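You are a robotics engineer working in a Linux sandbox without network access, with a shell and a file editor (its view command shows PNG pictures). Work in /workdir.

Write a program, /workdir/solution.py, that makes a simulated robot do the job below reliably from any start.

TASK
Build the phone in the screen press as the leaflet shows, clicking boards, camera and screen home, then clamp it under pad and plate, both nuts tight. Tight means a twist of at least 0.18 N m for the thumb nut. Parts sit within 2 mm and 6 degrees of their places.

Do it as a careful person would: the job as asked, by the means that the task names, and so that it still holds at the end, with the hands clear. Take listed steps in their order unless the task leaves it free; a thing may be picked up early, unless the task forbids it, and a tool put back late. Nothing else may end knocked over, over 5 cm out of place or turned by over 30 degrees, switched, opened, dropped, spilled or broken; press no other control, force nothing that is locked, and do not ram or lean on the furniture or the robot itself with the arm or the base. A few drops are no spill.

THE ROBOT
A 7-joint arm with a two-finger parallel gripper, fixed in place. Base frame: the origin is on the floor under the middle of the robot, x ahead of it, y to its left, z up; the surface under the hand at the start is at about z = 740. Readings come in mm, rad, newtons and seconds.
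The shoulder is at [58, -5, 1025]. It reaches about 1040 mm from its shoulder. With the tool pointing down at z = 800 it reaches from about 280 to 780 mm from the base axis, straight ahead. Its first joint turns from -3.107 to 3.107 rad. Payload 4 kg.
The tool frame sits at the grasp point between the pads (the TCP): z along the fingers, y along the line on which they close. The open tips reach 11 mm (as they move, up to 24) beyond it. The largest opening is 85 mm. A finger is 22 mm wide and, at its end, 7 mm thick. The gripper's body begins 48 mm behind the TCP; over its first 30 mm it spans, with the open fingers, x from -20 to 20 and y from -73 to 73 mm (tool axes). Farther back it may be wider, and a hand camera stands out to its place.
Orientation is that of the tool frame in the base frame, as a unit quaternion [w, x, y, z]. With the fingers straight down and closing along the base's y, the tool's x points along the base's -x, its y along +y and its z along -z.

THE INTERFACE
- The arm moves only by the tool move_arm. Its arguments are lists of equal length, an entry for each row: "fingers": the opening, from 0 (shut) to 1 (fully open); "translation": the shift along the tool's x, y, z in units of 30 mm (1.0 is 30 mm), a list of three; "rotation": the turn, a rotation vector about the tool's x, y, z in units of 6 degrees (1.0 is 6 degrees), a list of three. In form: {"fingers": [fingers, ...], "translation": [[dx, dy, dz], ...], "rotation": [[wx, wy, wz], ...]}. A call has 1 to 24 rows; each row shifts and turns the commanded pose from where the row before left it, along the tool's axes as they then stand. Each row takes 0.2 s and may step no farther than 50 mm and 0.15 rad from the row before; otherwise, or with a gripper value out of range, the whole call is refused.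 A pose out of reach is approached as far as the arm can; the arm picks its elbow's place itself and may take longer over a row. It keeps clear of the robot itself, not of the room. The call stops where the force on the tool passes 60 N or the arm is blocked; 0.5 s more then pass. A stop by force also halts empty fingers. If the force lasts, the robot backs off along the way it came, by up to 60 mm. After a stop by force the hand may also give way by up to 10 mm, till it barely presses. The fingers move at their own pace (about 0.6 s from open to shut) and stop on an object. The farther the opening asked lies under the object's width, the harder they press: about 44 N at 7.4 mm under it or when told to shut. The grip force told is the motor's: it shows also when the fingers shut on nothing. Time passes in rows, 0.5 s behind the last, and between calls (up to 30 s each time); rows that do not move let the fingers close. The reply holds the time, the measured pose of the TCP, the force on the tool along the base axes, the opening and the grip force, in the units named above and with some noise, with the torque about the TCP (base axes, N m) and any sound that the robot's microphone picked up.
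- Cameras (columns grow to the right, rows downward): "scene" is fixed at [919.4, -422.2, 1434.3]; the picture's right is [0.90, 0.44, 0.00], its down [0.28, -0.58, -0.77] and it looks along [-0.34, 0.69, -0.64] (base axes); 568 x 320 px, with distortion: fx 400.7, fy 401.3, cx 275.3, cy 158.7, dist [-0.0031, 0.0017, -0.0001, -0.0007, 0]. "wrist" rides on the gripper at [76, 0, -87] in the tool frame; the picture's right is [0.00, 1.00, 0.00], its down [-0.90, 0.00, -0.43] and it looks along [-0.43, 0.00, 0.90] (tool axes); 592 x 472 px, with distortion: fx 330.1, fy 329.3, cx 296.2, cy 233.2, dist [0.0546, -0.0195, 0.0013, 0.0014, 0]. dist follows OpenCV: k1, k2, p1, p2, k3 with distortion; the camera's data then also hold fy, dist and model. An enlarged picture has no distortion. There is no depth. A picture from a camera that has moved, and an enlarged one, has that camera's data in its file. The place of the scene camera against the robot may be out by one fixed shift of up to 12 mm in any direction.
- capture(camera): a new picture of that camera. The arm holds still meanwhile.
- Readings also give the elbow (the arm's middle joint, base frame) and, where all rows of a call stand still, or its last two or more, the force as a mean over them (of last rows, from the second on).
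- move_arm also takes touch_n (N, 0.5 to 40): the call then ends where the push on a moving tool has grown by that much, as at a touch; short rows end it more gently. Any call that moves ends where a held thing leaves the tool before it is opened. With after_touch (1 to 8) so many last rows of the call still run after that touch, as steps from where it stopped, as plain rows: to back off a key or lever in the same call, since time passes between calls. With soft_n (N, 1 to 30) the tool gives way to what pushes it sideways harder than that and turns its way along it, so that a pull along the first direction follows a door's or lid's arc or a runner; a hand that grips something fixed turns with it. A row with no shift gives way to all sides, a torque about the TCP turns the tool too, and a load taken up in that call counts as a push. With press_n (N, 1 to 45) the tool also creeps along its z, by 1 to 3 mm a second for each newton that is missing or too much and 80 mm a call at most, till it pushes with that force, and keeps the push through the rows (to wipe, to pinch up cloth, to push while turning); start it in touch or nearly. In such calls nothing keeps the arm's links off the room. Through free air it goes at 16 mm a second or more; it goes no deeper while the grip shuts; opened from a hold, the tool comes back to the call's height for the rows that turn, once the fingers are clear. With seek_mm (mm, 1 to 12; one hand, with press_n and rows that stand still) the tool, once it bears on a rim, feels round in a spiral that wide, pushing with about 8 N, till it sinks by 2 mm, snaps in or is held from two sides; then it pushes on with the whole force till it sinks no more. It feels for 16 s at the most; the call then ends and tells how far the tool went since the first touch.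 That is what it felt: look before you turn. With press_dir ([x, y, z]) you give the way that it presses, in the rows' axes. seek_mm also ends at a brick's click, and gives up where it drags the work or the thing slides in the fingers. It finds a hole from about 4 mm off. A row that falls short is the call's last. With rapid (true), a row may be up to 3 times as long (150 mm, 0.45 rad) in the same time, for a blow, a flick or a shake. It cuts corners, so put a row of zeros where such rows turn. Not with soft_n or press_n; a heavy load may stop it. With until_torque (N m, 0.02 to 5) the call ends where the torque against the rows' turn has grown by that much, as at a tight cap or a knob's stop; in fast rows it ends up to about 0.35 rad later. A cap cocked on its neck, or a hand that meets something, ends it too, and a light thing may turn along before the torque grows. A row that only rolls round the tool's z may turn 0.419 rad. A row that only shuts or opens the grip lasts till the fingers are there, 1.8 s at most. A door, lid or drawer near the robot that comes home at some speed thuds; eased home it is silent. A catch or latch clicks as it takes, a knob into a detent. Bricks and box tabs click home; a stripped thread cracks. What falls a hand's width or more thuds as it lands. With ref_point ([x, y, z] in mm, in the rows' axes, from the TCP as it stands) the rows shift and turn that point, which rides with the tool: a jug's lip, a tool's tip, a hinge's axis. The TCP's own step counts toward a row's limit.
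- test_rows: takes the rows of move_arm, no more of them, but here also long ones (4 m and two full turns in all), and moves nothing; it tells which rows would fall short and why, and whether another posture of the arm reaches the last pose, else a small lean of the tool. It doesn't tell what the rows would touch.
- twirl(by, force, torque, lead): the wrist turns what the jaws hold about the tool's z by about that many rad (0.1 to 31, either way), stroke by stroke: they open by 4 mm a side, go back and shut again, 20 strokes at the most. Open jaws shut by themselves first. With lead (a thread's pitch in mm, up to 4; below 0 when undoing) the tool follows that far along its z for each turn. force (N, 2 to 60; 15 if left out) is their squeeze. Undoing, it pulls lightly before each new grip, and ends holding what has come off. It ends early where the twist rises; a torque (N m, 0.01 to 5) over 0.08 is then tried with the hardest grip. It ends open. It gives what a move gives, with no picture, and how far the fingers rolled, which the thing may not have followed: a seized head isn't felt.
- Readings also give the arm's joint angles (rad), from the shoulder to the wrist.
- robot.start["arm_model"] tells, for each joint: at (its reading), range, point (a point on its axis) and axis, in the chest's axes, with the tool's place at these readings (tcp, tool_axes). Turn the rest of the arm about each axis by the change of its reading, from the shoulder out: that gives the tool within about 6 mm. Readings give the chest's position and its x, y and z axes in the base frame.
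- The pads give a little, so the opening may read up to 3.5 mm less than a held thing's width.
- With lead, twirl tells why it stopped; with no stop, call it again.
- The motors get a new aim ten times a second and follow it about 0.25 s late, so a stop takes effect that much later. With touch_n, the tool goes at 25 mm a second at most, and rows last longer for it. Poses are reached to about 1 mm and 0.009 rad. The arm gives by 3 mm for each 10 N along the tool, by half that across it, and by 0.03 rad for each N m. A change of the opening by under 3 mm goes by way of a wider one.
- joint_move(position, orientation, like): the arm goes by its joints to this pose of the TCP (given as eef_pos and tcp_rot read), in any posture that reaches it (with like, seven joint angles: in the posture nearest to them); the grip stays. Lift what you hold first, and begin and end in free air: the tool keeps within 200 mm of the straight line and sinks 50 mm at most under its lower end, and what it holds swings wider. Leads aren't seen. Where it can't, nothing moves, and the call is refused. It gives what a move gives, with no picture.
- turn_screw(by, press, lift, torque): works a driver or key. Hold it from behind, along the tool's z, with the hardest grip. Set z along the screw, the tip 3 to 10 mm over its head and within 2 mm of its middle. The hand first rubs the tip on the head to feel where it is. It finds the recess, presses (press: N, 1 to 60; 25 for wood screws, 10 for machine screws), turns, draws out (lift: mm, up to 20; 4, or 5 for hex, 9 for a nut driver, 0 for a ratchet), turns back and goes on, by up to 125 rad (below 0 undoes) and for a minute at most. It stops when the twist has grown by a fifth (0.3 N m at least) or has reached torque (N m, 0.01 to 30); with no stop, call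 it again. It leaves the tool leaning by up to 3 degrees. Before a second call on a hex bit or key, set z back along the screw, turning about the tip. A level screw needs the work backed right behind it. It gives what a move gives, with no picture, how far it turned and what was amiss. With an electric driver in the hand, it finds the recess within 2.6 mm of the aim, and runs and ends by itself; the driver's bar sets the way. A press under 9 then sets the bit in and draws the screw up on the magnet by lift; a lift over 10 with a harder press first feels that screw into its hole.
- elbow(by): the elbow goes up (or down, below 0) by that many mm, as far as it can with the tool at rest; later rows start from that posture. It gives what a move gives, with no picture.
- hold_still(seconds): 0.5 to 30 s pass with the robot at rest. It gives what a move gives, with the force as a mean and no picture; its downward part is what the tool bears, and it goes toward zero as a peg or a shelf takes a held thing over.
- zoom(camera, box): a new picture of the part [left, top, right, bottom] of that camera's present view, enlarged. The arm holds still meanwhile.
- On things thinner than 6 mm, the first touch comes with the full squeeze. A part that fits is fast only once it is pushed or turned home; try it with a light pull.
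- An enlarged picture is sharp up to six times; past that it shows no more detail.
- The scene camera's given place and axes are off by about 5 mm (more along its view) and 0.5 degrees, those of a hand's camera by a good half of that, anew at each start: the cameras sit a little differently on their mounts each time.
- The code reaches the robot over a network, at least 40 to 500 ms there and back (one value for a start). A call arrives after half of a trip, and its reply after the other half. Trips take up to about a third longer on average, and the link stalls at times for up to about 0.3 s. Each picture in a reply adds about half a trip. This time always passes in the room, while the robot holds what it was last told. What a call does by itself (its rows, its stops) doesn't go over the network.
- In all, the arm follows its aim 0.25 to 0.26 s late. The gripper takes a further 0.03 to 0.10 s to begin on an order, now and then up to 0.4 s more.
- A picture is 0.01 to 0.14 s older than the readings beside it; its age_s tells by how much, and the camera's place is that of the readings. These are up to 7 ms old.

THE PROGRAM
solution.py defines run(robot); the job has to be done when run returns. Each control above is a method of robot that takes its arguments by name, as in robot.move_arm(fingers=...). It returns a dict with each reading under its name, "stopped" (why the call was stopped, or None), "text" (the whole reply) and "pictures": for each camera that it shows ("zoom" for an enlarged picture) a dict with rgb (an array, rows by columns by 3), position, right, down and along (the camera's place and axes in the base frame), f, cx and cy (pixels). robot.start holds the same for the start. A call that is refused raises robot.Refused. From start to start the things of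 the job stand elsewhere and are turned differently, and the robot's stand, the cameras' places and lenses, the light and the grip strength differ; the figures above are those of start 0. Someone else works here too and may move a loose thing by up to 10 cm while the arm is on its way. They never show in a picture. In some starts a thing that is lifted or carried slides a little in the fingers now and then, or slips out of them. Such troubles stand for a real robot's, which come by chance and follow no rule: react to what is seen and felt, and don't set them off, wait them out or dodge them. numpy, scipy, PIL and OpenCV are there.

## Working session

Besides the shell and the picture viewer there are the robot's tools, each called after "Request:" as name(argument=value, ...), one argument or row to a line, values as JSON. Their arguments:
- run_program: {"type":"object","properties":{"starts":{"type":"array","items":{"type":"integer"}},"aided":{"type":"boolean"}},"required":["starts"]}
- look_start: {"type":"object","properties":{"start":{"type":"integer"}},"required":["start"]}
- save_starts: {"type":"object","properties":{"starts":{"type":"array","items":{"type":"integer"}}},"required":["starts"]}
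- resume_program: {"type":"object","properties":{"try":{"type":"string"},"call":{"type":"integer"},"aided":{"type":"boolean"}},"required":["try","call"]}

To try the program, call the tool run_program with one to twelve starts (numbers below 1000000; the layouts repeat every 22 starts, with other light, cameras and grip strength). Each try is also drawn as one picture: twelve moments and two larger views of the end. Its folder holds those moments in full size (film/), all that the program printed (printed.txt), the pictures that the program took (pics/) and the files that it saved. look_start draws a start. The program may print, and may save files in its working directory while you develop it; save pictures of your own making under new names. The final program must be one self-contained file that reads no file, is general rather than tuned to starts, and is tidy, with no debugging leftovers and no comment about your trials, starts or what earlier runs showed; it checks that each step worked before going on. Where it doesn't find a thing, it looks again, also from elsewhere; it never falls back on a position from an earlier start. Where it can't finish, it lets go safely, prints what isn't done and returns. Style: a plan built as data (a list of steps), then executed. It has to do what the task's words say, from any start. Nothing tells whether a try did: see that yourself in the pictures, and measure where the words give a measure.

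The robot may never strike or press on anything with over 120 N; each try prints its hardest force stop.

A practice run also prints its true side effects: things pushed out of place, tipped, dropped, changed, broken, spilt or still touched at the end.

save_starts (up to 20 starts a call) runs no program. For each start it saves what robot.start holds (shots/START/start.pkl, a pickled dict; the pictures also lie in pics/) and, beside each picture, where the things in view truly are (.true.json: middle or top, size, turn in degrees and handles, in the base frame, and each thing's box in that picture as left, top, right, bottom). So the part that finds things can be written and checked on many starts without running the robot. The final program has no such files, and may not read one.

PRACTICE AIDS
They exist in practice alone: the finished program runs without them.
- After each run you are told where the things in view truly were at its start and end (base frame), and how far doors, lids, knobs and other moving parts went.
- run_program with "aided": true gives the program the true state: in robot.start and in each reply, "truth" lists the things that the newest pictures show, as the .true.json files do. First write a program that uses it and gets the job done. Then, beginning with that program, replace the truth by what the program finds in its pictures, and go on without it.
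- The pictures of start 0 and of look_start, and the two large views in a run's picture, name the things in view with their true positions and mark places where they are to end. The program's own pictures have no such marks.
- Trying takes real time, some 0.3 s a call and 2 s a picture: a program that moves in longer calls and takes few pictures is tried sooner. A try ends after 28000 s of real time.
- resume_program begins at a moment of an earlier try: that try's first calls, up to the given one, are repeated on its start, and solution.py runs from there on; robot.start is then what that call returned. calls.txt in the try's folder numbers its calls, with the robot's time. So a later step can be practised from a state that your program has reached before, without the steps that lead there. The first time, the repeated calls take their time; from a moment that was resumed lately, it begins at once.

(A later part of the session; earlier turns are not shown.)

```bash
cd /workdir; cat src/30_models.py src/40_vision.py
```

```text
# -------------------------------------------------------------------- models

BRIGHT, DARK = 1, -1


@dataclass
class Face:
    """A flat, convex patch of a thing, as seen from above."""
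    outline: np.ndarray
    z: float
    colour: str = None
    contrast: int = 0
    near_z: float = None
    edges: bool = True


def rectangle(xs, ys, z, colour=None, contrast=0, chamfer=0.0, **options):
    """near_z is the height of the edge that shows on the sides facing the camera (nan: none)."""
    (x0, x1), (y0, y1) = (span if isinstance(span, tuple) else (-span, span) for span in (xs, ys))
    c = chamfer
    outline = [(x0 + c, y0), (x1 - c, y0), (x1, y0 + c), (x1, y1 - c),
               (x1 - c, y1), (x0 + c, y1), (x0, y1 - c), (x0, y0 + c)]
    return Face(np.array(outline if c else outline[::2], float), z, colour, contrast, **options)


def disc(x, y, radius, z, colour=None, contrast=0, **options):
    count = int(np.clip(4 * round(radius), 4, 28))
    angles = 2 * np.pi * (np.arange(count) + 0.5) / count
    ring = radius / math.cos(math.pi / count) * np.c_[np.cos(angles), np.sin(angles)]
    return Face(ring + (x, y), z, colour, contrast, **options)


def depth_inside(outline, points):
    sides = np.roll(outline, -1, axis=0) - outline
    inward = unit(np.c_[-sides[:, 1], sides[:, 0]])
    return ((points[:, None, :2] - outline) * inward).sum(axis=2).min(axis=1)


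class Model:
    """The size of a thing, with sample points on its edges and colours."""

    def __init__(self, size, faces, symmetric=False, stands_on=None):
        self.size = np.array(size, float)
        self.faces = faces
        self.symmetric = symmetric
        self.radius = math.hypot(*size[:2]) / 2
        self.edges = self.sample_edges()
        self.colours = self.sample_colours(stands_on)

    def sample_edges(self):
        rows = []
        pitch = max(2.0, self.radius / 14)
        for face in self.faces:
            breadth = np.ptp(face.outline, axis=0).min()
            near_z = face.z if face.near_z is None else face.near_z
            for start, end in zip(face.outline, np.roll(face.outline, -1, axis=0)):
                length = np.linalg.norm(end - start)
                tangent = (end - start) / length
                slanted_corner = len(face.outline) == 8 and 0.1 < abs(tangent[0]) < 0.9 and breadth > 20
                if not face.edges or slanted_corner or length < 1.2 < np.ptp(face.outline, axis=0).max() / 4:
                    continue
                count = max(1, round(length / pitch))
                for u in (np.arange(count) + 0.5) / count:
                    rows.append((*(start + u * (end - start)), face.z, *tangent, 0, tangent[1], -tangent[0], 0,
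                                 length / count, face.contrast, breadth, near_z))
        rows = np.array(rows)
        return dict(point=rows[:, 0:3], tangent=rows[:, 3:6], normal=rows[:, 6:9], length=rows[:, 9],
                    contrast=rows[:, 10], breadth=rows[:, 11], near_z=rows[:, 12])

    def edges_seen_from(self, eye, window):
        """The edges that show from there and are coarse enough for a search window that wide."""
        edges = dict(self.edges)
        sight = unit(eye - edges["point"])
        facing = (sight * edges["normal"]).sum(axis=1) > 0.03
        edges["point"] = np.c_[edges["point"][:, :2], np.where(facing, edges["near_z"], edges["point"][:, 2])]
        use = (~np.isnan(edges["point"][:, 2]) & (sight[:, 2] > 0.25)
               & ((edges["breadth"] > 1.2 * window) | (edges["length"] > 2 * edges["breadth"])))
        return {key: value[use] for key, value in edges.items()}

    def sample_colours(self, stands_on):
        """Groups of (colour, whether it is wanted there, points); the last group lies just outside."""
        half = self.size[:2] / 2
        step = max(0.7, self.radius / 60)
        grid = corners(spaced(-half[0], half[0], step), spaced(-half[1], half[1], step), [0])
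        names = np.full(len(grid), "", object)
        inset = min(1.2, self.radius / 14)
        for face in self.faces:
            depth = depth_inside(face.outline, grid)
            names[depth > -inset] = ""
            names[depth > inset] = face.colour or ""
            grid[depth > inset, 2] = face.z
        dice = np.random.default_rng(0)
        groups = [(name, True, dice.permutation(grid[names == name])[:24]) for name in sorted(set(names) - {""})]
        around = half + 3 + self.radius / 30
        ring = corners(spaced(-around[0], around[0], around[0] / 3), spaced(-around[1], around[1], around[1] / 2.5),
                       [self.size[2] / 2])
        ring = ring[np.isclose(abs(ring[:, :2]), around).any(axis=1)]
        body = self.faces[0].colour
        if stands_on:
            return groups + [(stands_on, True, ring)]
        return groups + ([(body, False, ring)] if body else [])

    def top(self, pose):
        """The box that stands for the thing in a relief."""
        if tilt_of(pose) < 30:
            return pose @ shift(z=self.size[2]), self.size[:2] / 2
        frame = shift(*self.middle(pose)) @ turn(Z, heading_of(pose[:3, 2]))
        points = carry(inverse(frame) @ pose, self.hull())
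        return frame @ shift(z=points[:, 2].max()), abs(points[:, :2]).max(axis=0)

    def middle(self, pose):
        return carry(pose, (0, 0, self.size[2] / 2))

    def hull(self, step=10.0):
        x, y, z = self.size
        return box_skin(((-x / 2, x / 2), (-y / 2, y / 2), (0, z)), step)


def circle(radius, z, count):
    angles = np.linspace(0, 2 * np.pi, count, endpoint=False)
    return np.c_[radius * np.cos(angles), radius * np.sin(angles), np.full(count, z)]


class Nut(Model):
    """A knurled head on a collar; it may lie any way up."""

    DRUMS = ((13.2, 6.0, 16.0), (8.0, 0.0, 6.0))
    RIMS = ((13.0, 15.8, 36), (13.0, 6.2, 36), (7.9, 0.1, 24), (3.3, 16.0, 16), (3.3, 0.0, 16))

    def __init__(self):
        super().__init__((26.4, 26.4, 16), [disc(0, 0, 13, 16, "gold")], symmetric=True)

    def drums(self):
        return [np.vstack([circle(radius, z, 20) for z in ends]) for radius, *ends in self.DRUMS]

    def hull(self, step=None):
        return np.vstack(self.drums())

    def edges_seen_from(self, eye, window):
        points = np.vstack([circle(*rim) for rim in self.RIMS])
        tangents = unit(np.cross(Z, points))
        for radius, low, high in self.DRUMS:
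            for side in (1, -1):
                flank = side * radius * unit(np.cross(Z, eye))
                points = np.vstack([points, flank + np.outer(spaced(low + 1.5, high - 1.5, 2), Z)])
        tangents = np.vstack([tangents, np.tile(Z, (len(points) - len(tangents), 1))])
        sight = unit(eye - points)
        path = points[:, None] + np.arange(1.0, 30)[:, None] * sight[:, None]
        hidden = np.any([(np.hypot(path[..., 0], path[..., 1]) < radius - 0.3) & (path[..., 2] > low)
                         & (path[..., 2] < high) for radius, low, high in self.DRUMS], axis=(0, 2))
        normals = np.cross(tangents, sight)
        use = ~hidden & (np.linalg.norm(normals, axis=1) > 0.45)
        return dict(point=points[use], tangent=tangents[use], normal=unit(normals[use]),
                    length=np.full(use.sum(), 1.5), contrast=np.zeros(use.sum()))


NONE = math.nan
BOARD_THICKNESS = 6.0
PRESS_TOP = 20.0
BRACKET_TOP = 24.0
STUD_X, STUD_TOP = 82.0, 54.0
FLOOR, RIB_TOP, RIM_TOP = 2.0, 4.3, 5.3
PART_HEIGHT = 5.0
LEAFLET = (420.0, 306.0)

BRACKETS = [(tuple(sorted((sx * xs[0], sx * xs[1]))), tuple(sorted((sy * ys[0], sy * ys[1]))))
            for sx in (1, -1) for sy in (1, -1) for xs, ys in (((43.8, 69.8), (30.1, 35.8)), ((64.1, 69.8), (9.8, 35.8)))]

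# The blocks that the job board has for its parts: middle, half size and height.
BLOCKS = {
    "screen": ((-205, 2), (60, 26), 5),
    "plate": ((0, -90), (93, 22), 7),
    "main board": ((-160, -90), (15.5, 17.5), 7),
    "battery": ((-245, -90), (28, 25.5), 7),
    "charging board": ((140, -95), (7.7, 9), 7),
    "camera": ((190, -95), (6, 5), 7),
    "card reader": ((240, -95), (6.4, 5), 7),
    "speaker": ((165, -40), (7.7, 6), 7),
    "motor": ((215, -40), (7.7, 4.2), 7),
}


def rib(xs, ys):
    return rectangle(xs, ys, RIB_TOP, None, DARK, near_z=FLOOR)


MODELS = {
    "board": Model((620, 280, BOARD_THICKNESS), [
        rectangle(310, 140, BOARD_THICKNESS, "blue", chamfer=12, near_z=NONE),
    ], symmetric=True),
    "press": Model((196, 96, PRESS_TOP), [
        rectangle(97.7, 47.7, PRESS_TOP - 1.5, "black", DARK, near_z=NONE),
        *[rectangle(xs, ys, BRACKET_TOP - 0.4, "lime", BRIGHT) for xs, ys in BRACKETS],
    ], symmetric=True, stands_on="blue"),
    "housing": Model((128, 60, RIM_TOP), [
        rectangle(64, 30, RIM_TOP, None, chamfer=6),
        rectangle(60, 28, FLOOR, "pale", edges=False),
        rectangle((-56.25, -43.25), (17.0, 25.2), FLOOR, "peach"),
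        rectangle((-56.25, -43.25), (-5.45, 9.15), FLOOR, "lilac"),
        rectangle((-56.25, -43.25), (-24.95, -13.95), FLOOR, None, DARK),
        rectangle((45.9, 56.9), (15.7, 25.1), FLOOR, "pink"),
        rectangle((30.05, 53.75), (-21.2, 4.8), FLOOR, "mint"),
        rib((-39.6, -38.8), 27), rib((22.7, 23.5), 27), rib((41.8, 42.6), (13.5, 27)),
        rib((-59, -40.5), (13.55, 14.35)), rib((-59, -40.5), (-10.6, -9.8)), rib((24.5, 59), (12.05, 12.85)),
    ]),
    "main board": Model((35, 39, PART_HEIGHT), [
        rectangle(17.5, 19.5, 2.8, "green", near_z=NONE),
        rectangle((-17, -12), (8, 18.5), 5, "pale", BRIGHT),
        rectangle((-7.0, -1.1), (8.9, 14.9), 3.8, "black", DARK, near_z=2.8),
        rectangle((3, 16.5), (5, 18.5), 5, "black", DARK, near_z=2.8),
        rectangle((-16.3, 2.7), (-18.2, -1.2), 5, "pale", BRIGHT),
        rectangle((6.1, 16.3), (-18.2, -7.2), 5, "pale", BRIGHT),
    ]),
    "card reader": Model((16.8, 13.8, PART_HEIGHT), [
        rectangle(8.3, 6.8, 4.9, "pale", BRIGHT),
        *[rectangle((x - 1, x + 1), 3.9, 5, "straw", DARK) for x in (-4.5, 0, 4.5)],
    ], symmetric=True),
    "camera": Model((16.2, 13.8, PART_HEIGHT), [
        rectangle(8.1, 6.9, 4.2, "red"),
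        disc(0, 0, 5.6, 5, "black", DARK, near_z=4.2),
        disc(0, 0, 2.55, 5),
    ], symmetric=True),
    "charging board": Model((19.3, 22, PART_HEIGHT), [
        rectangle(9.65, 11, 2.8, "navy"),
        rectangle((-9.5, -1.8), 4.3, 4.6, "pale", BRIGHT, chamfer=1.2, near_z=NONE),
        rectangle((5.4, 8.7), 9.5, 5, "black", DARK, near_z=2.8),
    ]),
    "motor": Model((19.3, 12.3, PART_HEIGHT), [
        rectangle(9.6, 6.1, 4.9, "orange"),
        rectangle(4.9, 5.05, 5, "orange"),
    ], symmetric=True),
    "speaker": Model((19.3, 16.2, PART_HEIGHT), [
        rectangle(9.65, 8.1, 4.9, "black", DARK, near_z=NONE),
        rectangle(6.8, 5.4, 5, None, edges=False),
        *[disc(2.06 * i, 2.38 * j, 0.65, 5, None, BRIGHT) for i in range(-3, 4) for j in range(-2, 3)],
    ], symmetric=True),
    "battery": Model((60, 55, PART_HEIGHT), [
        rectangle(30, 27.5, 5, "black", near_z=NONE),
        rectangle((-25, 16), (-20, 20), 5, None, edges=False),
        rectangle((21.3, 30), 27.5, 5, "yellow", BRIGHT),
        rectangle((24, 28.8), 8.25, 5, None, DARK),
    ]),
    "screen": Model((128, 60, 4.8), [
        rectangle(64, 30, 4.4, "black", DARK, chamfer=6, near_z=NONE),
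        disc(51.5, 20.5, 2.7, 4.6, "navy", BRIGHT),
        rectangle((56.6, 58.8), 8, 4.6, None, BRIGHT),
        Face(np.array([(61, -10.5), (43.5, -28), (61, -28)]), 4.6, "red", BRIGHT),
    ]),
    "pad": Model((118, 52, 8), [rectangle(59, 26, 8, "yellow")], symmetric=True),
    "plate": Model((190, 48, 8), [
        rectangle(95, 24, 8, "pale"),
        disc(-STUD_X, 0, 4.1, 8, None, DARK), disc(STUD_X, 0, 4.1, 8, None, DARK),
    ], symmetric=True),
    "nut": Nut(),
}


# -------------------------------------------------------------------- vision

# Hue with its tolerance (degrees), then the ranges of saturation and value.
COLOURS = {
    "blue": (203, 14, (0.4, 9), (0.15, 9)),
    "navy": (226, 14, (0.25, 9), (0.15, 9)),
    "lilac": (225, 25, (0.13, 0.6), (0.3, 9)),
    "green": (140, 32, (0.3, 9), (0.1, 9)),
    "mint": (135, 45, (0.09, 0.5), (0.3, 9)),
    "lime": (78, 14, (0.45, 9), (0.25, 9)),
    "yellow": (51, 11, (0.45, 9), (0.3, 9)),
    "straw": (45, 18, (0.15, 9), (0.3, 9)),
    "gold": (43, 13, (0.27, 9), (0.15, 9)),
    "brass": (95, 68, (0.2, 9), (0.07, 9)),
    "orange": (29, 11, (0.4, 9), (0.3, 9)),
    "peach": (32, 18, (0.22, 0.75), (0.3, 9)),
    "red": (0, 18, (0.35, 9), (0.2, 9)),
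    "pink": (0, 25, (0.15, 0.6), (0.3, 9)),
    "black": (0, 180, (-9, 9), (-9, 0.3)),
    "pale": (0, 180, (-9, 0.27), (0.33, 9)),
}


def ramp(values, low, high, softness):
    return np.clip(0.5 + np.minimum(values - low, high - values) / softness, 0, 1)


def likeness(hsv, colour):
    hue, spread, saturations, values = COLOURS[colour]
    return (ramp(abs(wrap(hsv[..., 0] - hue)), -99, spread + (spread == 180) * 99, 10)
            * ramp(hsv[..., 1], *saturations, 0.12) * ramp(hsv[..., 2], *values, 0.16))


class View:
    """A picture with its camera, and with the parts of it that are hidden."""

    def __init__(self, picture, mount=np.eye(4), gains=np.ones(3)):
        self.raw = picture["rgb"]
        self.focal = np.array([picture["f"], picture.get("fy", picture["f"])])
        self.centre = np.array([picture["cx"], picture["cy"]])
        self.distortion = np.array(picture.get("dist", np.zeros(5)), float)
        self.told = shift(*picture["position"])
        axes = np.array([picture["right"], picture["down"], picture["along"]]).T
        self.told[:3, :3] = Rotation.from_matrix(axes).as_matrix()
        self.open = np.ones(self.raw.shape[:2], np.float32)
        self.open[[0, -1]] = self.open[:, [0, -1]] = 0
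        self.correct(mount, gains)

    def correct(self, mount, gains):
        """Allow for the way the camera sits on its mount and for its colour cast."""
        self.pose = self.told @ mount
        self.rgb = (self.raw * gains / 255).astype(np.float32)
        self.hsv = cv2.cvtColor(self.rgb, cv2.COLOR_RGB2HSV)
        self.maps = {}

    @property
    def eye(self):
        return self.pose[:3, 3]

    def project(self, points):
        local = (points - self.eye) @ self.pose[:3, :3]
        x, y = (local[..., k] / np.maximum(local[..., 2], 1.0) for k in (0, 1))
        k1, k2, p1, p2, _ = self.distortion
        r2 = np.minimum(x * x + y * y, 2.0)
        radial = 1 + r2 * (k1 + r2 * k2)
        bent = np.stack([x * radial + 2 * p1 * x * y + p2 * (r2 + 2 * x * x),
                         y * radial + 2 * p2 * x * y + p1 * (r2 + 2 * y * y)], axis=-1)
        return bent * self.focal + self.centre

    def rays(self, pixels):
        bent = ((np.asarray(pixels, float) - self.centre) / self.focal).reshape(-1, 1, 2)
        straight = cv2.undistortPoints(bent, np.eye(3), self.distortion).reshape(-1, 2)
        return unit(np.c_[straight, np.ones(len(straight))] @ self.pose[:3, :3].T)

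    def pixel_size(self, point):
< truncated lines 333-346 >
...mera and the work."""
        points = carry(pose, corners(*((low - margin, high + margin) for low, high in box)))
        outline = cv2.convexHull(np.clip(self.project(points), -9e3, 9e3).round().astype(np.int32))
        cv2.fillConvexPoly(self.open, outline, 0.0)

    def without(self, things):
        """The same picture with those things blanked out."""
        other = copy.copy(self)
        other.open = self.open.copy()
        for thing in things:
            x, y, z = thing.model.size
            other.hide(thing.pose, ((-x / 2, x / 2), (-y / 2, y / 2), (z / 2, z)), 0.3)
        return other


def crossing(origins, rays):
    """The point nearest to all of the rays."""
    across = [np.eye(3) - np.outer(ray, ray) for ray in rays]
    return np.linalg.lstsq(sum(across), sum(a @ o for a, o in zip(across, origins)), rcond=None)[0]


def blend(agreements):
    return np.exp(np.mean([np.log(0.12 + 0.88 * value) for value in agreements], axis=0))


def colour_match(model, pose, view):
    """How well the picture has the model's colours where they belong."""
    if isinstance(model, Nut):
        return float(view.read(view.colour("brass"), carry(pose, circle(8, 11, 16))).mean())
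    agreements = []
    for name, wanted, points in model.colours:
        points = carry(pose, points)
        shown = view.read(view.open, points) > 0.9
        if shown.sum() > 2:
            share = view.read(view.colour(name), points)[shown].mean()
            agreements.append(share if wanted else 1 - share)
    return float(blend(agreements)) if agreements else 0.5


def scan(model, views, frame, reach, count, finest=1.0):
    """Level poses within `reach` of the frame whose colours suit the model, best first, with scores."""
    cell = max(finest, model.radius / 24)
    border = math.ceil(1.15 * (model.radius + 6) / cell) + 1
    nx, ny = np.ceil(np.broadcast_to(reach, 2) / cell).astype(int)
    xs, ys = np.meshgrid(*(np.arange(-n - border, n + border + 1) * cell for n in (nx, ny)))
    ground = carry(frame, np.dstack([xs, ys, np.full(xs.shape, model.size[2])]))
    period = 180 if model.symmetric else 360
    yaws = np.arange(0, 1 if isinstance(model, Nut) else period, np.clip(round(90 * cell / model.radius), 5, 15))
    scores, weights = np.zeros((len(yaws), 2 * ny + 1, 2 * nx + 1), np.float32), 0.02
    for view in views:
        shown = view.read(view.open, ground)
        layers = [view.read(view.colour(name), ground) for name, _, _ in model.colours]
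        layers = [cv2.blur(layer if wanted else 1 - layer, (2, 2), anchor=(0, 0)) * shown + 0.2 * (1 - shown)
                  for layer, (_, wanted, _) in zip(layers, model.colours)]
        weight = (cv2.blur(shown, (border, border)) * unit(view.eye - ground)[..., 2])[border:-border, border:-border] ** 4
        weights = weights + weight
        for score, yaw in zip(scores, yaws):
            agreements = []
            for layer, (_, _, points) in zip(layers, model.colours):
                cells = np.floor(carry(turn(Z, yaw), points)[:, :2] / cell).astype(int) + border
                agreements.append(sum(layer[j:j + 2 * ny + 1, i:i + 2 * nx + 1] for i, j in cells) / len(cells))
            parallax = np.ones((2 * int(5 / cell) + 1,) * 2) if len(views) > 1 else np.ones((1, 1))
            score += weight * cv2.blur(cv2.dilate(blend(agreements), parallax), parallax.shape)
    scores /= weights
    found = []
    apart = math.ceil(max(model.size[:2].min() / 2, 12 * (len(views) > 1)) / cell)
    for _ in range(count):
        k, j, i = np.unravel_index(scores.argmax(), scores.shape)
        found.append((float(scores[k, j, i]), frame @ level_pose(((i - nx) * cell, (j - ny) * cell, 0), yaws[k])))
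        alike = abs(wrap(yaws - yaws[k], period)) < (50 if len(views) == 1 else 360)
        scores[alike, max(j - apart, 0):j + apart + 1, max(i - apart, 0):i + apart + 1] = 0
    return found


def trace_edges(model, pose, view, window):
    """Find the model's edges in the picture, within `window` mm of where they are expected."""
    edges = model.edges_seen_from(carry(inverse(pose), view.eye), window)
    if not len(edges["point"]):
        return None
    points = carry(pose, edges["point"])
    tangents, normals = (edges[key] @ pose[:3, :3].T for key in ("tangent", "normal"))
    step = max(window / 9, 0.5 * view.pixel_size(place_of(pose)))
    across = np.arange(-math.ceil(window / step) - 2, math.ceil(window / step) + 3) * step
    along = edges["length"][:, None] * np.array([-0.3, 0, 0.3])
    grid = (points[:, None, None] + along[:, :, None, None] * tangents[:, None, None]
            + across[:, None] * normals[:, None, None])
    shown = view.read(view.open, grid)[:, :, 2:-2].min(axis=(1, 2)) > 0.9
    profile = view.read(view.rgb, grid).mean(axis=1) ** 0.7
    slope = profile[:, 2:] - profile[:, :-2]
    strength = np.linalg.norm(slope, axis=2)
    strength[slope.sum(axis=2) * edges["contrast"][:, None] > 0] *= 0.15
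    inner = across[1:-1]
    peaks = (strength[:, 1:-1] >= strength[:, :-2]) & (strength[:, 1:-1] >= strength[:, 2:])
    liking = np.sqrt(strength[:, 1:-1]) * np.exp(-0.5 * (inner[1:-1] / (0.75 * max(window, step))) ** 2) * peaks
    best, row = liking.argmax(axis=1) + 1, np.arange(len(points))
    low, peak, high = (strength[row, best + k] for k in (-1, 0, 1))
    offset = inner[best] + step * np.clip(0.5 * (low - high) / np.minimum(low - 2 * peak + high, -1e-6), -0.5, 0.5)
    planes = unit(np.cross(points + offset[:, None] * normals - view.eye, tangents))
    traced = dict(point=points, plane=planes, miss=((points - view.eye) * planes).sum(axis=1),
                  weight=np.clip((peak * (liking.max(axis=1) > 0) - 0.012) / 0.05, 0, 1))
    return {key: value[shown] for key, value in traced.items()} if shown.any() else None


def motion_rows(traced, pivot):
    return np.c_[traced["plane"], np.cross(traced["point"] - pivot, traced["plane"])]


def robust_step(rows, misses, weights, scale, stiffness, pull):
    """A least-squares step that gives little weight to outliers."""
    step = np.zeros(rows.shape[1])
    for _ in range(4):
        trust = weights / (1 + ((misses + rows @ step) / scale) ** 2) ** 2 / scale ** 2
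        normal = (rows * trust[:, None]).T @ rows + np.diag(stiffness)
        step = -np.linalg.solve(normal, rows.T @ (trust * misses) + stiffness * pull)
    return step


def fit(model, start, views, window=3.0, z_slack=5.0, tilt_slack=8.0):
    """Move the model until its edges lie on those in the pictures; gives pose and quality."""
    stiffness = 4 / np.array([5, 5, z_slack, math.radians(tilt_slack), math.radians(tilt_slack), 0.2]) ** 2
    finest = max(0.55, 1.6 * min(view.pixel_size(place_of(start)) for view in views))
    pose = start
    for size in np.r_[window, np.geomspace(max(window, finest), finest, 6), finest]:
        traces = [traced for view in views if (traced := trace_edges(model, pose, view, size))]
        if not traces:
            return start, 0.0
        traced = {key: np.concatenate([one[key] for one in traces]) for key in traces[0]}
        pull = difference(start, pose)
        pose = nudged(pose, robust_step(motion_rows(traced, place_of(pose)), traced["miss"], traced["weight"],
                                        size * 0.55, stiffness, pull))
    traces = [traced for view in views if (traced := trace_edges(model, pose, view, 1.8 * finest))]
    hits = np.concatenate([[0.0]] + [t["weight"] * np.exp(-(t["miss"] / (0.6 * finest)) ** 2) for t in traces])
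    sharpness = hits.sum() / max(len(hits), 0.2 * len(model.edges["point"]) * len(views))
    return pose, float(sharpness * math.sqrt(max(colour_match(model, pose, view) for view in views)))


def calibrate(model, pose, views):
    """Find how the camera really sits on its mount, from views of a level thing of known height."""
    mount = inverse(views[0].told) @ views[0].pose
    stiffness = 1 / np.array([99, 99, 1e-3, 1e-5, 1e-5, 9, 9, 9, 9, 0.1, 0.1, 0.1]) ** 2
    for size in (6, 5, 4, 3, 2, 1.5, 1.2, 1, 1, 1):
        rows, traces = [], []
        for view in views:
            if traced := trace_edges(model, pose, view, size):
                of_camera = motion_rows(traced, view.eye).reshape(-1, 3) @ view.pose[:3, :3]
                rows.append(np.c_[motion_rows(traced, place_of(pose)), -of_camera.reshape(-1, 6)])
                traces.append(traced)
        step = robust_step(np.vstack(rows), *(np.concatenate([t[key] for t in traces]) for key in ("miss", "weight")),
                           size * 0.5, stiffness, np.zeros(12))
        pose, mount = nudged(pose, step[:6]), mount @ shift(*step[6:9]) @ spin(step[9:])
        for view in views:
            view.pose = view.told @ mount
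    return pose, mount


def locate(model, views, guess, reach):
    """The best pose of a thing within `reach` of the guess, with its quality."""
    if isinstance(model, Nut):
        return locate_nut(model, views, guess, reach)
    starts = [guess]
    sightings = [scan(model, [view], level_pose(place_of(guess), yaw_of(guess)), reach, 2) for view in views]
    for choice in itertools.product(*sightings):
        yaws = [yaw_of(pose) for _, pose in choice]
        if all(abs(wrap(yaw - yaws[0], 180 if model.symmetric else 360)) < 25 for yaw in yaws):
            tops = [carry(pose, Z * model.size[2]) for _, pose in choice]
            top = crossing([view.eye for view in views], [unit(top - view.eye) for top, view in zip(tops, views)])
            if len(views) > 1 and abs(top[2] - tops[0][2]) < 45:
                starts.append(level_pose(top - Z * model.size[2], yaws[0]))
    starts += [found[0][1] for found in sightings]
    window = float(np.clip(model.radius / 7, 2.0, 5.0))
    results = [fit(model, start, views, window, 20, 20) for start in starts]
    pose, quality = max(results, key=lambda result: result[1])
    return max([(pose, quality), fit(model, pose, views, window / 2, 20, 20)], key=lambda result: result[1])


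def shadow(nut, pose, view, scale):
    """The outline that a nut would have in the picture, made smaller by `scale`."""
    mask = np.zeros(view.open[::scale, ::scale].shape, np.uint8)
    for drum in nut.drums():
        pixels = np.clip(view.project(carry(pose, drum)) / scale, -999, 999)
        cv2.fillConvexPoly(mask, cv2.convexHull((pixels * 8).astype(np.int32)), 1, shift=3)
    return mask.astype(np.float32)


def locate_nut(nut, views, guess, reach):
    """Try the nut's outline every way up on the brass in the pictures, then fit its edges."""
    scale, blobs = 4, []
    for view in views:
        brass = cv2.blur(view.colour("brass") * view.open, (scale, scale))[::scale, ::scale] > 0.5
        count, labels, stats, middles = cv2.connectedComponentsWithStats(
            cv2.morphologyEx(brass.astype(np.uint8), cv2.MORPH_OPEN, np.ones((3, 3))))
        pixel = scale * view.pixel_size(nut.middle(guess))
        away = np.linalg.norm(middles - view.project(nut.middle(guess)) / scale, axis=1) * pixel
        fitting = [k for k in range(1, count) if stats[k, 4] * pixel ** 2 > 150 and away[k] < reach + 12]
        if not fitting:
            return guess, 0.0
        blobs.append((labels == min(fitting, key=away.__getitem__)).astype(np.float32))

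    def middle_of(masks):
        moments = [cv2.moments(mask) for mask in masks]
        pixels = [scale * np.array([m["m10"], m["m01"]]) / max(m["m00"], 1) for m in moments]
        return crossing([view.eye for view in views], [view.rays(pixel)[0] for view, pixel in zip(views, pixels)])

    def overlap(pose):
        shares = []
        for view, blob in zip(views, blobs):
            mask = shadow(nut, pose, view, scale) * view.open[::scale, ::scale]
            shares.append((mask * blob).sum() / np.maximum(mask, blob).sum())
        return max(float(np.mean(shares)), 0.01)

    def placed(tilt, heading):
        pose = shift(*middle) @ turn(Z, heading) @ turn(Y, tilt) @ shift(z=-10)
        return shift(*(middle - middle_of([shadow(nut, pose, view, scale) for view in views]))) @ pose

    middle = middle_of(blobs)
    leaning = [placed(tilt, heading) for tilt in (25, 50, 70, 90, 125) for heading in range(0, 360, 15)]
    starts = [placed(0, 0), placed(180, 0)] + sorted(leaning, key=overlap)[-5:]
    results = [fit(nut, fit(nut, start, views, 2.5, 5, 25)[0], views, 1.2, 5, 25) for start in starts]
    pose, quality = max(((pose, quality * overlap(pose)) for pose, quality in results), key=lambda result: result[1])
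    return level_pose(place_of(pose), heading_of(pose[:3, 2])) @ turn(Y, tilt_of(pose)), quality / overlap(pose) ** 0.5


def white_balance(views):
    """Gains that make the bench's greys grey."""
    pixels = np.vstack([view.raw[::4, ::4].reshape(-1, 3) for view in views]).astype(float)
    low, high = pixels.min(axis=1), pixels.max(axis=1)
    greys = pixels[(low > 60) & (high < 245) & (low > 0.62 * high)]
    return 1 / np.median(greys / greys.mean(axis=1, keepdims=True), axis=0) if len(greys) > 200 else np.ones(3)


def textured_points(first, second):
    """Points of print that both pictures show."""
    sift, features = cv2.SIFT_create(contrastThreshold=0.025), []
    for view in (first, second):
        grey = (np.clip(view.rgb.mean(axis=2), 0, 1) * 255).astype(np.uint8)
        keys, descriptors = sift.detectAndCompute(grey, (view.open > 0.9).astype(np.uint8))
        if len(keys) < 2:
            return np.zeros((0, 3))
        features.append((view.rays([key.pt for key in keys]), descriptors))
    points = []
    for best, next_best in cv2.BFMatcher().knnMatch(features[0][1], features[1][1], k=2):
        rays = features[0][0][best.queryIdx], features[1][0][best.trainIdx]
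        point = crossing([first.eye, second.eye], rays)
        if best.distance < 0.8 * next_best.distance and np.linalg.norm(np.cross(point - first.eye, rays[0])) < 2:
            points.append(point)
    return np.reshape(points, (-1, 3))


def leaning_sheet(points, table):
    """The leaflet as a box of the relief, wide enough for wherever its edges may be, or None."""
    dice, members = np.random.default_rng(0), np.zeros(0)
    for _ in range(300 if len(points) > 15 else 0):
        a, b, c = dice.choice(points, 3, replace=False)
        normal = unit(np.cross(b - a, c - a))
        near = points[abs((points - a) @ normal) < 5]
        if 0.15 < abs(normal[2]) < 0.8 and len(near) > len(members):
            members = near
    if len(members) < 15:
        return None
    normal = np.linalg.svd(members - members.mean(axis=0))[2][2]
    normal *= np.sign(normal[2])
    frame = level_pose(members.mean(axis=0), heading_of(normal) + 90) @ spin(X * math.acos(normal[2]))
    left, right = np.percentile(carry(inverse(frame), members)[:, 0], (1, 99))
    width, length = LEAFLET
    foot = (table - frame[2, 3]) / frame[2, 1]
    half_width = max(width - (right - left) / 2, width / 2)
    return frame @ shift((left + right) / 2, foot + length / 2, 4), (half_width, length / 2 + 8)
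```

```bash
cd /workdir; sed -n 70,92p src/40_vision.py; cat src/50_bench.py src/60_finder.py
```

```text
    def rays(self, pixels):
        bent = ((np.asarray(pixels, float) - self.centre) / self.focal).reshape(-1, 1, 2)
        straight = cv2.undistortPoints(bent, np.eye(3), self.distortion).reshape(-1, 2)
        return unit(np.c_[straight, np.ones(len(straight))] @ self.pose[:3, :3].T)

    def pixel_size(self, point):
        return float((point - self.eye) @ self.pose[:3, 2] / self.focal[0])

    def read(self, image, points):
        pixels = self.project(points).astype(np.float32)
        values = cv2.remap(image, pixels.reshape(len(pixels), -1, 2), None, cv2.INTER_LINEAR)
        return values.reshape(pixels.shape[:-1] + image.shape[2:])

    def colour(self, name):
        if name not in self.maps:
            self.maps[name] = likeness(self.hsv, name).astype(np.float32)
        return self.maps[name]

    def hide(self, pose, box, margin=0.8):
        """Blank out a box that stands between the camera and the work."""
        points = carry(pose, corners(*((low - margin, high + margin) for low, high in box)))
        outline = cv2.convexHull(np.clip(self.project(points), -9e3, 9e3).round().astype(np.int32))
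        cv2.fillConvexPoly(self.open, outline, 0.0)
# --------------------------------------------------------------------- bench

NOMINAL_TABLE = 740.0
PRESS_ON_BOARD = shift(0, 40, BOARD_THICKNESS)
EASY_REACH = 720.0


@dataclass(eq=False)
class Thing:
    """`grounded`: it lies level on something whose height is known. `fitted`: it is in its place."""
    name: str
    model: Model
    pose: np.ndarray = None
    grounded: bool = False
    fitted: bool = False
    doubted: bool = False

    @property
    def middle(self):
        return self.model.middle(self.pose)


def top_box(frame, xs, ys, z):
    return frame @ shift(np.mean(xs), np.mean(ys), z), (np.ptp(xs) / 2, np.ptp(ys) / 2)


class Bench:
    """Where everything was last seen."""

    def __init__(self, names):
        self.things = {name: Thing(name, MODELS[name.rstrip(" 12")]) for name in ("press", *names)}
        self.press = self.things["press"]
        self.press.fitted = True
        self.board = self.leaflet = None

    def known(self, *without):
        return [thing for thing in self.things.values() if thing.pose is not None and thing not in without]

    def relief(self, *without):
        boxes = [MODELS["board"].top(self.board), self.leaflet]
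        boxes += [(self.board @ shift(x, y, BOARD_THICKNESS + height), half) for (x, y), half, height in BLOCKS.values()]
        if self.press not in without:
            boxes += [top_box(self.press.pose, xs, ys, BRACKET_TOP) for xs, ys in BRACKETS]
            boxes += [(self.press.pose @ shift(side * STUD_X, 0, STUD_TOP), (4, 4)) for side in (1, -1)]
        return Relief(self.board[2, 3], boxes + [thing.model.top(thing.pose) for thing in self.known(*without)])

    def higher(self, thing, pose):
        """The things that would hide parts of it, if it lay there."""
        return [other for other in self.known(thing) if other.middle[2] > thing.model.middle(pose)[2] + 1]

    def lying_on(self, thing):
        top = Relief(-math.inf, [thing.model.top(thing.pose)])
        return [other for other in self.known(thing)
                if -4.5 < top.clearance(carry(other.pose, other.model.hull(4)), -0.5) < 8]

    def free_spots(self, thing):
        """Level poses on the board with room for the thing, the roomy and handy ones first."""
        cell = 4.0
        xs, ys = (np.arange(-half, half + 1, cell) for half in MODELS["board"].size[:2] / 2)
        grid = carry(self.board, corners(xs, ys, [BOARD_THICKNESS]))
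        taken = abs(self.relief(thing).heights(grid, cell / 2) - grid[:, 2]) > 0.5
        spots = []
        for yaw, border, penalty in [(yaw, *room) for yaw in (0, 90) for room in ((38, 0), (24, 60), (13, 220), (4, 500))]:
            size = (thing.model.size[:2] + 2 * border)[::-1 if yaw == 0 else 1]
            blocked = cv2.dilate(taken.reshape(len(xs), -1).astype(np.uint8),
                                 np.ones(tuple(np.ceil(size[::-1] / cell).astype(int) | 1), np.uint8),
                                 borderType=cv2.BORDER_CONSTANT, borderValue=1)
            for point in grid[blocked.ravel() == 0]:
                far = max(np.linalg.norm(flat(point)) - EASY_REACH, 0)
                spots.append((penalty + np.linalg.norm(point - thing.middle) + 6 * far, yaw, point))
        chosen = []
        for _, yaw, point in sorted(spots, key=lambda spot: spot[0]):
            if len(chosen) < 24 and all(yaw != other or np.linalg.norm(point - place) > 25 for other, place in chosen):
                chosen.append((yaw, point))
        return [level_pose(point, yaw_of(self.board) + yaw) for yaw, point in chosen]


class Eyes:
    """Aims the hand camera and takes its pictures."""

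    def __init__(self, robot, arm, bench):
        self.robot, self.arm, self.bench = robot, arm, bench
        self.lens = View(robot.start["pictures"]["wrist"])
        self.camera = inverse(arm.pose) @ self.lens.told
        self.frame = np.array(self.lens.rgb.shape[1::-1])
        self.mount = np.eye(4)
        self.gains = np.ones(3)

    def pixels(self, tool, points):
        self.lens.pose = tool @ self.camera @ self.mount
        return self.lens.project(np.asarray(points, float))

    def snap(self, points=None):
        """A picture, enlarged so that it just holds the points."""
        if points is None:
            picture = self.robot.capture(camera="wrist")["pictures"]["wrist"]
        else:
            pixels = np.clip(self.pixels(self.arm.pose, points), 0, self.frame)
            half = self.frame / 2 * np.clip((np.ptp(pixels, axis=0) / self.frame).max(), 1 / 5, 0.95)
            middle = np.clip((pixels.min(axis=0) + pixels.max(axis=0)) / 2, half, self.frame - half)
            box = np.r_[middle - half, middle + half].astype(int).tolist()
            picture = self.robot.zoom(camera="wrist", box=box)["pictures"]["zoom"]
        view = View(picture, self.mount, self.gains)
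        for box in finger_boxes(self.arm.gap) + [PALM]:
            view.hide(self.arm.pose, box, 0.4)
        return view

    def tool_for(self, eye, yaw, lean):
        tool = pointing_down(yaw) @ turn(Y, lean)
        return shift(*(eye - carry(tool, place_of(self.camera)))) @ tool

    def overview(self, eye, point):
        """A picture from high above all things, from as near to that place as the arm gets."""
        for pull in range(0, 330, 30):
            nearer = eye - pull * unit(flat(eye))
            sight = unit(point - nearer)
            lean = math.degrees(math.acos(self.camera[2, 2]) - math.acos(-sight[2]))
            tool = self.tool_for(nearer, heading_of(sight), lean)
            if self.arm.reaches(tool, 0):
                break
        self.arm.travel(tool, Relief(NOMINAL_TABLE + LEAFLET[1] - 30, []))
        return self.snap()

    def vantages(self, point, distance, prefer):
        """Two tool poses that show the point from its left and right, turned as nearly like `prefer` as may be."""
        relief = self.bench.relief()
        hand, margins = hand_points(self.arm.gap)
        options = [(angle_between(pointing_down(yaw) @ turn(Y, lean), prefer) + 2 * abs(lean) + 90 * (0.3 - ahead),
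                    yaw, lean, ahead)
                   for yaw in yaw_of(prefer @ FLIP) + np.arange(0, 360, 15)
                   for lean in (0, 15, 30, 45, -15) for ahead in (0.3, 0.0, -0.2, 0.55)]
        for _, yaw, lean, ahead in sorted(options, key=lambda option: option[0] + 999 * (option[3] > 0.3)):
            eyes = point + carry(pointing_down(yaw), distance * np.array([(ahead, 0.36, -1), (ahead, -0.36, -1)]))
            poses = [self.tool_for(eye, yaw, lean) for eye in eyes]
            sights = np.vstack([np.linspace(point + Z * 12, eye, 30)[6:] for eye in eyes])
            if (0.18 < self.pixels(poses[0], point)[1] / self.frame[1] < 0.56
                    and all(self.arm.reaches(pose, 10) for pose in poses)
                    and all(relief.clearance(carry(pose, hand), margins + 8) > 10 for pose in poses)
                    and relief.clearance(sights) > 0):
                return sorted(poses, key=lambda pose: np.linalg.norm(place_of(pose) - place_of(self.arm.aim)))
        raise Trouble("there is no place from which to look")

    def look(self, point, radius, aside=0.0):
        """Two enlarged pictures of a disc round the point; `aside` turns the camera from its usual heading."""
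        if self.arm.opening < FULL_GAP:
            self.arm.open_clear(self.bench.relief())
        prefer = pointing_down(yaw_of(self.bench.board) - 90 + aside)
        views = []
        for pose in self.vantages(point, np.clip(2.3 * radius, 170, 360), prefer):
            self.arm.travel(pose, self.bench.relief())
            views.append(self.snap(point + circle(radius, 0, 12)))
        return views


# ------------------------------------------------------------------- finding

# Where the camera stands and what it looks at, in the job board's frame. The last two show the leaflet.
SURVEY = [((-430, 0, 450), (-230, 0, 0)), ((-170, 0, 450), (30, 0, 0)), ((90, -20, 450), (290, 0, 0)),
          ((-80, 0, 450), (-280, 0, 0)), ((330, -40, 450), (130, 0, 0)),
          ((280, -110, 450), (-20, 240, 100)), ((170, -110, 450), (-20, 240, 100))]
SEARCH_AREA = (470, 270)
SURE = 0.3


def facing_away(pose):
    """The level pose of the press or board that has its y away from the robot."""
    return level_pose(place_of(pose), yaw_of(pose) + 180 * (pose[:3, 1] @ flat(place_of(pose)) < 0))


def fit_level(model, pose, views, window):
    return fit(model, pose, views, window, 0.01, 0.01)


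class Finder:
    """Finds things and keeps the bench up to date."""

    def __init__(self, robot, arm, bench, eyes):
        self.robot, self.arm, self.bench, self.eyes = robot, arm, bench, eyes

    def press_sightings(self):
        """Where the press seems to be: in the scene picture, then in pictures from above."""
        frames = [turn(Z, heading) @ shift(z=NOMINAL_TABLE) for heading in (20, 60, -20, -60, 100, -100)]
        from_above = (self.eyes.overview(*carry(frame, [(560, 130, 460), (560, -80, 0)])) for frame in frames)
        for view in itertools.chain([View(self.robot.capture(camera="scene")["pictures"]["scene"])], from_above):
            score, pose = scan(MODELS["press"], [view], shift(400, 0, NOMINAL_TABLE + BOARD_THICKNESS), 650, 1)[0]
            if score > 0.55:
                yield facing_away(pose)

    def survey(self):
        """Find press, job board and leaflet; gives pictures of the whole bench."""
        bench, eyes = self.bench, self.eyes
        self.arm.set_gap(FULL_GAP)
        for guess in self.press_sightings():
            views = [eyes.overview(*carry(guess @ inverse(PRESS_ON_BOARD), station)) for station in SURVEY]
            eyes.gains = white_balance(views)
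            for view in views:
                view.correct(eyes.mount, eyes.gains)
            pose, quality = max((locate(MODELS["press"], [views[1], views[k]], guess, 45) for k in (4, 6)),
                                key=lambda result: result[1])
            note('press', desc(pose), 'q', quality, 'gains', eyes.gains)
            if quality > SURE:
                break
        else:
            raise Trouble("the press is nowhere to be seen")
        bench.press.pose = facing_away(pose)
        bench.board = bench.press.pose @ inverse(PRESS_ON_BOARD)
        points = textured_points(*views[-2:])
        points = points[(points[:, 2] > pose[2, 3] + 25) & (np.linalg.norm(points - place_of(pose), axis=1) < 600)]
        anywhere_behind = bench.board @ shift(0, 160, 0) @ turn(X, 60) @ shift(y=LEAFLET[1] / 2), (330, LEAFLET[1] / 2)
        bench.leaflet = leaning_sheet(points, bench.board[2, 3]) or anywhere_behind
        note('leaflet', desc(inverse(bench.board) @ bench.leaflet[0]), bench.leaflet[1])
        return views[:-2]

    def feel_press(self):
        """The height of the press's top, by touch."""
        arm, press = self.arm, self.bench.press
        arm.set_gap(0)
        heights = []
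        for x in (-25, 25):
            start = 18 if not heights else heights[0] - press.pose[2, 3] - PRESS_TOP + 6
            tool = press.pose @ shift(x, 0, PRESS_TOP + start + tip_depth(0)) @ pointing_down(-90)
            arm.travel(tool, self.bench.relief(), headroom=-10 if heights else 14)
            rest_force = arm.rest_force()
            if not arm.touch_down(36):
                raise Trouble("the press is not where it was seen")
            arm.bear(3, rest_force)
            heights.append(arm.tip()[2])
            arm.back_off(6)
        arm.rise(50)
        note('touch', np.array(heights))
        return np.mean(heights) if np.ptp(heights) < 1.5 else min(heights)

    def get_bearings(self):
        """Survey the bench, calibrate the hand camera on the press and look at every thing."""
        bench, eyes, press = self.bench, self.eyes, self.bench.press
        survey = self.survey()
        views = [view for aside in (-90, 0, 90) for view in eyes.look(carry(press.pose, Z * PRESS_TOP), 100, aside)]
        press.pose[2, 3] = self.feel_press() - PRESS_TOP
        press.pose, eyes.mount = calibrate(press.model, fit_level(press.model, press.pose, views, 8)[0], views)
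        quality = fit_level(press.model, press.pose, views, 1)[1]
        note('press', desc(press.pose), 'q', quality, 'mount', place_of(eyes.mount), np.degrees(rotation_vector(eyes.mount)))
        if quality < SURE:
            eyes.mount = np.eye(4)
            raise Trouble("the hand camera could not be calibrated")
        for view in survey:
            view.correct(eyes.mount, eyes.gains)
        board = press.pose @ inverse(PRESS_ON_BOARD)
        starts = [(board, 4)] + [(pose, 14) for _, pose in scan(MODELS["board"], survey, board, 120, 2)]
        board, quality = max((fit_level(MODELS["board"], pose, survey, window) for pose, window in starts),
                             key=lambda result: result[1])
        bench.board = facing_away(board)
        note('board', desc(inverse(press.pose) @ bench.board), 'q', quality)
        for thing in bench.things.values():
            if thing is not press:
                self.try_guesses(thing, self.first_guesses(thing, survey))

    def first_guesses(self, thing, survey):
        """What looks like the thing in the survey; for one too small for that, its block on the job board."""
        board, guesses = self.bench.board, []
        if thing.model.radius > 16:
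            guesses += [pose for _, pose in scan(thing.model, survey, board @ shift(z=8), SEARCH_AREA, 6, 2.0)]
        if thing.name in BLOCKS:
            (x, y), _, height = BLOCKS[thing.name]
            guesses.insert(min(len(guesses), 2), board @ shift(x, y, BOARD_THICKNESS + height))
        return guesses

    def try_guesses(self, thing, guesses, reach=18):
        """Look closely at one guess after the other until the thing is seen."""
        for guess in guesses:
            under_leaflet = Relief(0, [self.bench.leaflet]).heights(place_of(guess)[None])[0] > guess[2, 3] + 15
            if not under_leaflet and not self.taken(thing, guess) and self.inspect(thing, guess, reach):
                return True
        return False

    def taken(self, thing, pose):
        """Whether another thing is known to be just there."""
        return any(np.linalg.norm(other.middle - thing.model.middle(pose)) < 14
                   for other in self.bench.known(thing) if other.model is thing.model)

    def inspect(self, thing, guess, reach, aside=0.0):
        """Look closely; if the thing is there, note how it lies."""
        model = thing.model
        try:
            views = self.eyes.look(model.middle(guess), model.radius + reach + 2, aside)
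        except Trouble:
            return False
        results = [(*locate(model, views, guess, reach), views)]
        cover = [other for other in self.bench.higher(thing, results[0][0] if results[0][1] > SURE else guess)
                 if np.linalg.norm(other.middle - place_of(guess)) < model.radius + other.model.radius]
        if cover:
            views = [view.without(cover) for view in views]
            results.append((*locate(model, views, guess, reach), views))
        pose, quality, views = max(results, key=lambda result: result[1])
        note('  look', thing.name, 'q', quality, against_truth(thing, pose))
        if quality < SURE or self.taken(thing, pose):
            return False
        thing.pose, thing.grounded = pose, False
        self.ground(thing, views, quality)
        return True

    def ground(self, thing, views, quality):
        """Set the pose level on what is under the thing, if the pictures agree."""
        level = level_pose(place_of(thing.pose), yaw_of(thing.pose))
        under = self.bench.relief(thing, *self.bench.higher(thing, thing.pose))
        heights = under.heights(carry(level, thing.model.hull(5) * 0.7))
        heights = np.unique(heights[abs(heights - level[2, 3]) < 6].round(2))
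        if tilt_of(thing.pose) < 12 and 0 < len(heights) < 5:
            pose, level_quality = max((fit_level(thing.model, shift(z=z - level[2, 3]) @ level, views, 1.5) for z in heights),
                                      key=lambda result: result[1])
            note('       level q', level_quality, 'dz', pose[2, 3] - level[2, 3], 'tilt', tilt_of(thing.pose), against_truth(thing, pose))
            close = tilt_of(thing.pose) < 4 and abs(pose[2, 3] - level[2, 3]) < 1.6
            if level_quality > (0.5 if close else 0.85) * quality:
                thing.pose, thing.grounded = pose, True

    def comb(self, thing, point):
        """Search the surroundings of a point."""
        model = thing.model
        try:
            views = self.eyes.look(point, 120 + model.radius)
        except Trouble:
            return False
        relief = self.bench.relief(thing)
        results = []
        for height in (8, BOARD_THICKNESS + PRESS_TOP + 4):
            frame = level_pose((*point[:2], self.bench.board[2, 3] + height), yaw_of(self.bench.board))
            for score, guess in scan(model, views, frame, 125, 8, 1.5):
                if abs(relief.heights(place_of(guess)[None], 8)[0] - guess[2, 3]) < 22:
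                    pose, quality = (guess, 1.0) if isinstance(model, Nut) else locate(model, views, guess, 10)
                    results.append((quality * score, pose))
        note('  comb', thing.name, [(round(q, 2), place_of(p).round()) for q, p in sorted(results, key=lambda r: -r[0])[:4]])
        return self.try_guesses(thing, [pose for _, pose in sorted(results, key=lambda result: -result[0])[:4]])

    def find(self, thing):
        """Look where the thing was last seen, then round there, then all over the bench."""
        board = self.bench.board
        places = [carry(board, (x, y, BOARD_THICKNESS)) for x in (-360, -180, 0, 180, 360) for y in (-110, 90)]
        if thing.pose is not None:
            last = thing.pose
            if self.inspect(thing, last, 8) or self.inspect(thing, last, 25, 70):
                return
            places = [place_of(last)] + sorted(places, key=lambda place: np.linalg.norm(place - place_of(last)))
        if not any(self.comb(thing, place) for place in places):
            raise Trouble(f"the {thing.name} is nowhere to be seen")

    def review(self):
        """Measure the press and the housing anew; gives pictures of them."""
        bench, press = self.bench, self.bench.press
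        before, inside = press.pose, [thing for thing in bench.known(press) if thing.fitted]
        for aside in (0, 60, 0):
            views = self.eyes.look(carry(press.pose, Z * PRESS_TOP), 80, aside)
            pose, quality = fit_level(press.model, press.pose, [view.without(inside) for view in views], 4)
            note('  review press q', quality, difference(press.pose, pose) * (1, 1, 1, 57, 57, 57))
            if quality > 0.8 * SURE:
                break
            if aside:
                self.find(press)
                press.pose = facing_away(shift(z=before[2, 3] - press.pose[2, 3]) @ press.pose)
        else:
            raise Trouble("the press cannot be made out")
        press.pose = pose
        for thing in inside:
            thing.pose = pose @ inverse(before) @ thing.pose
        return views
```

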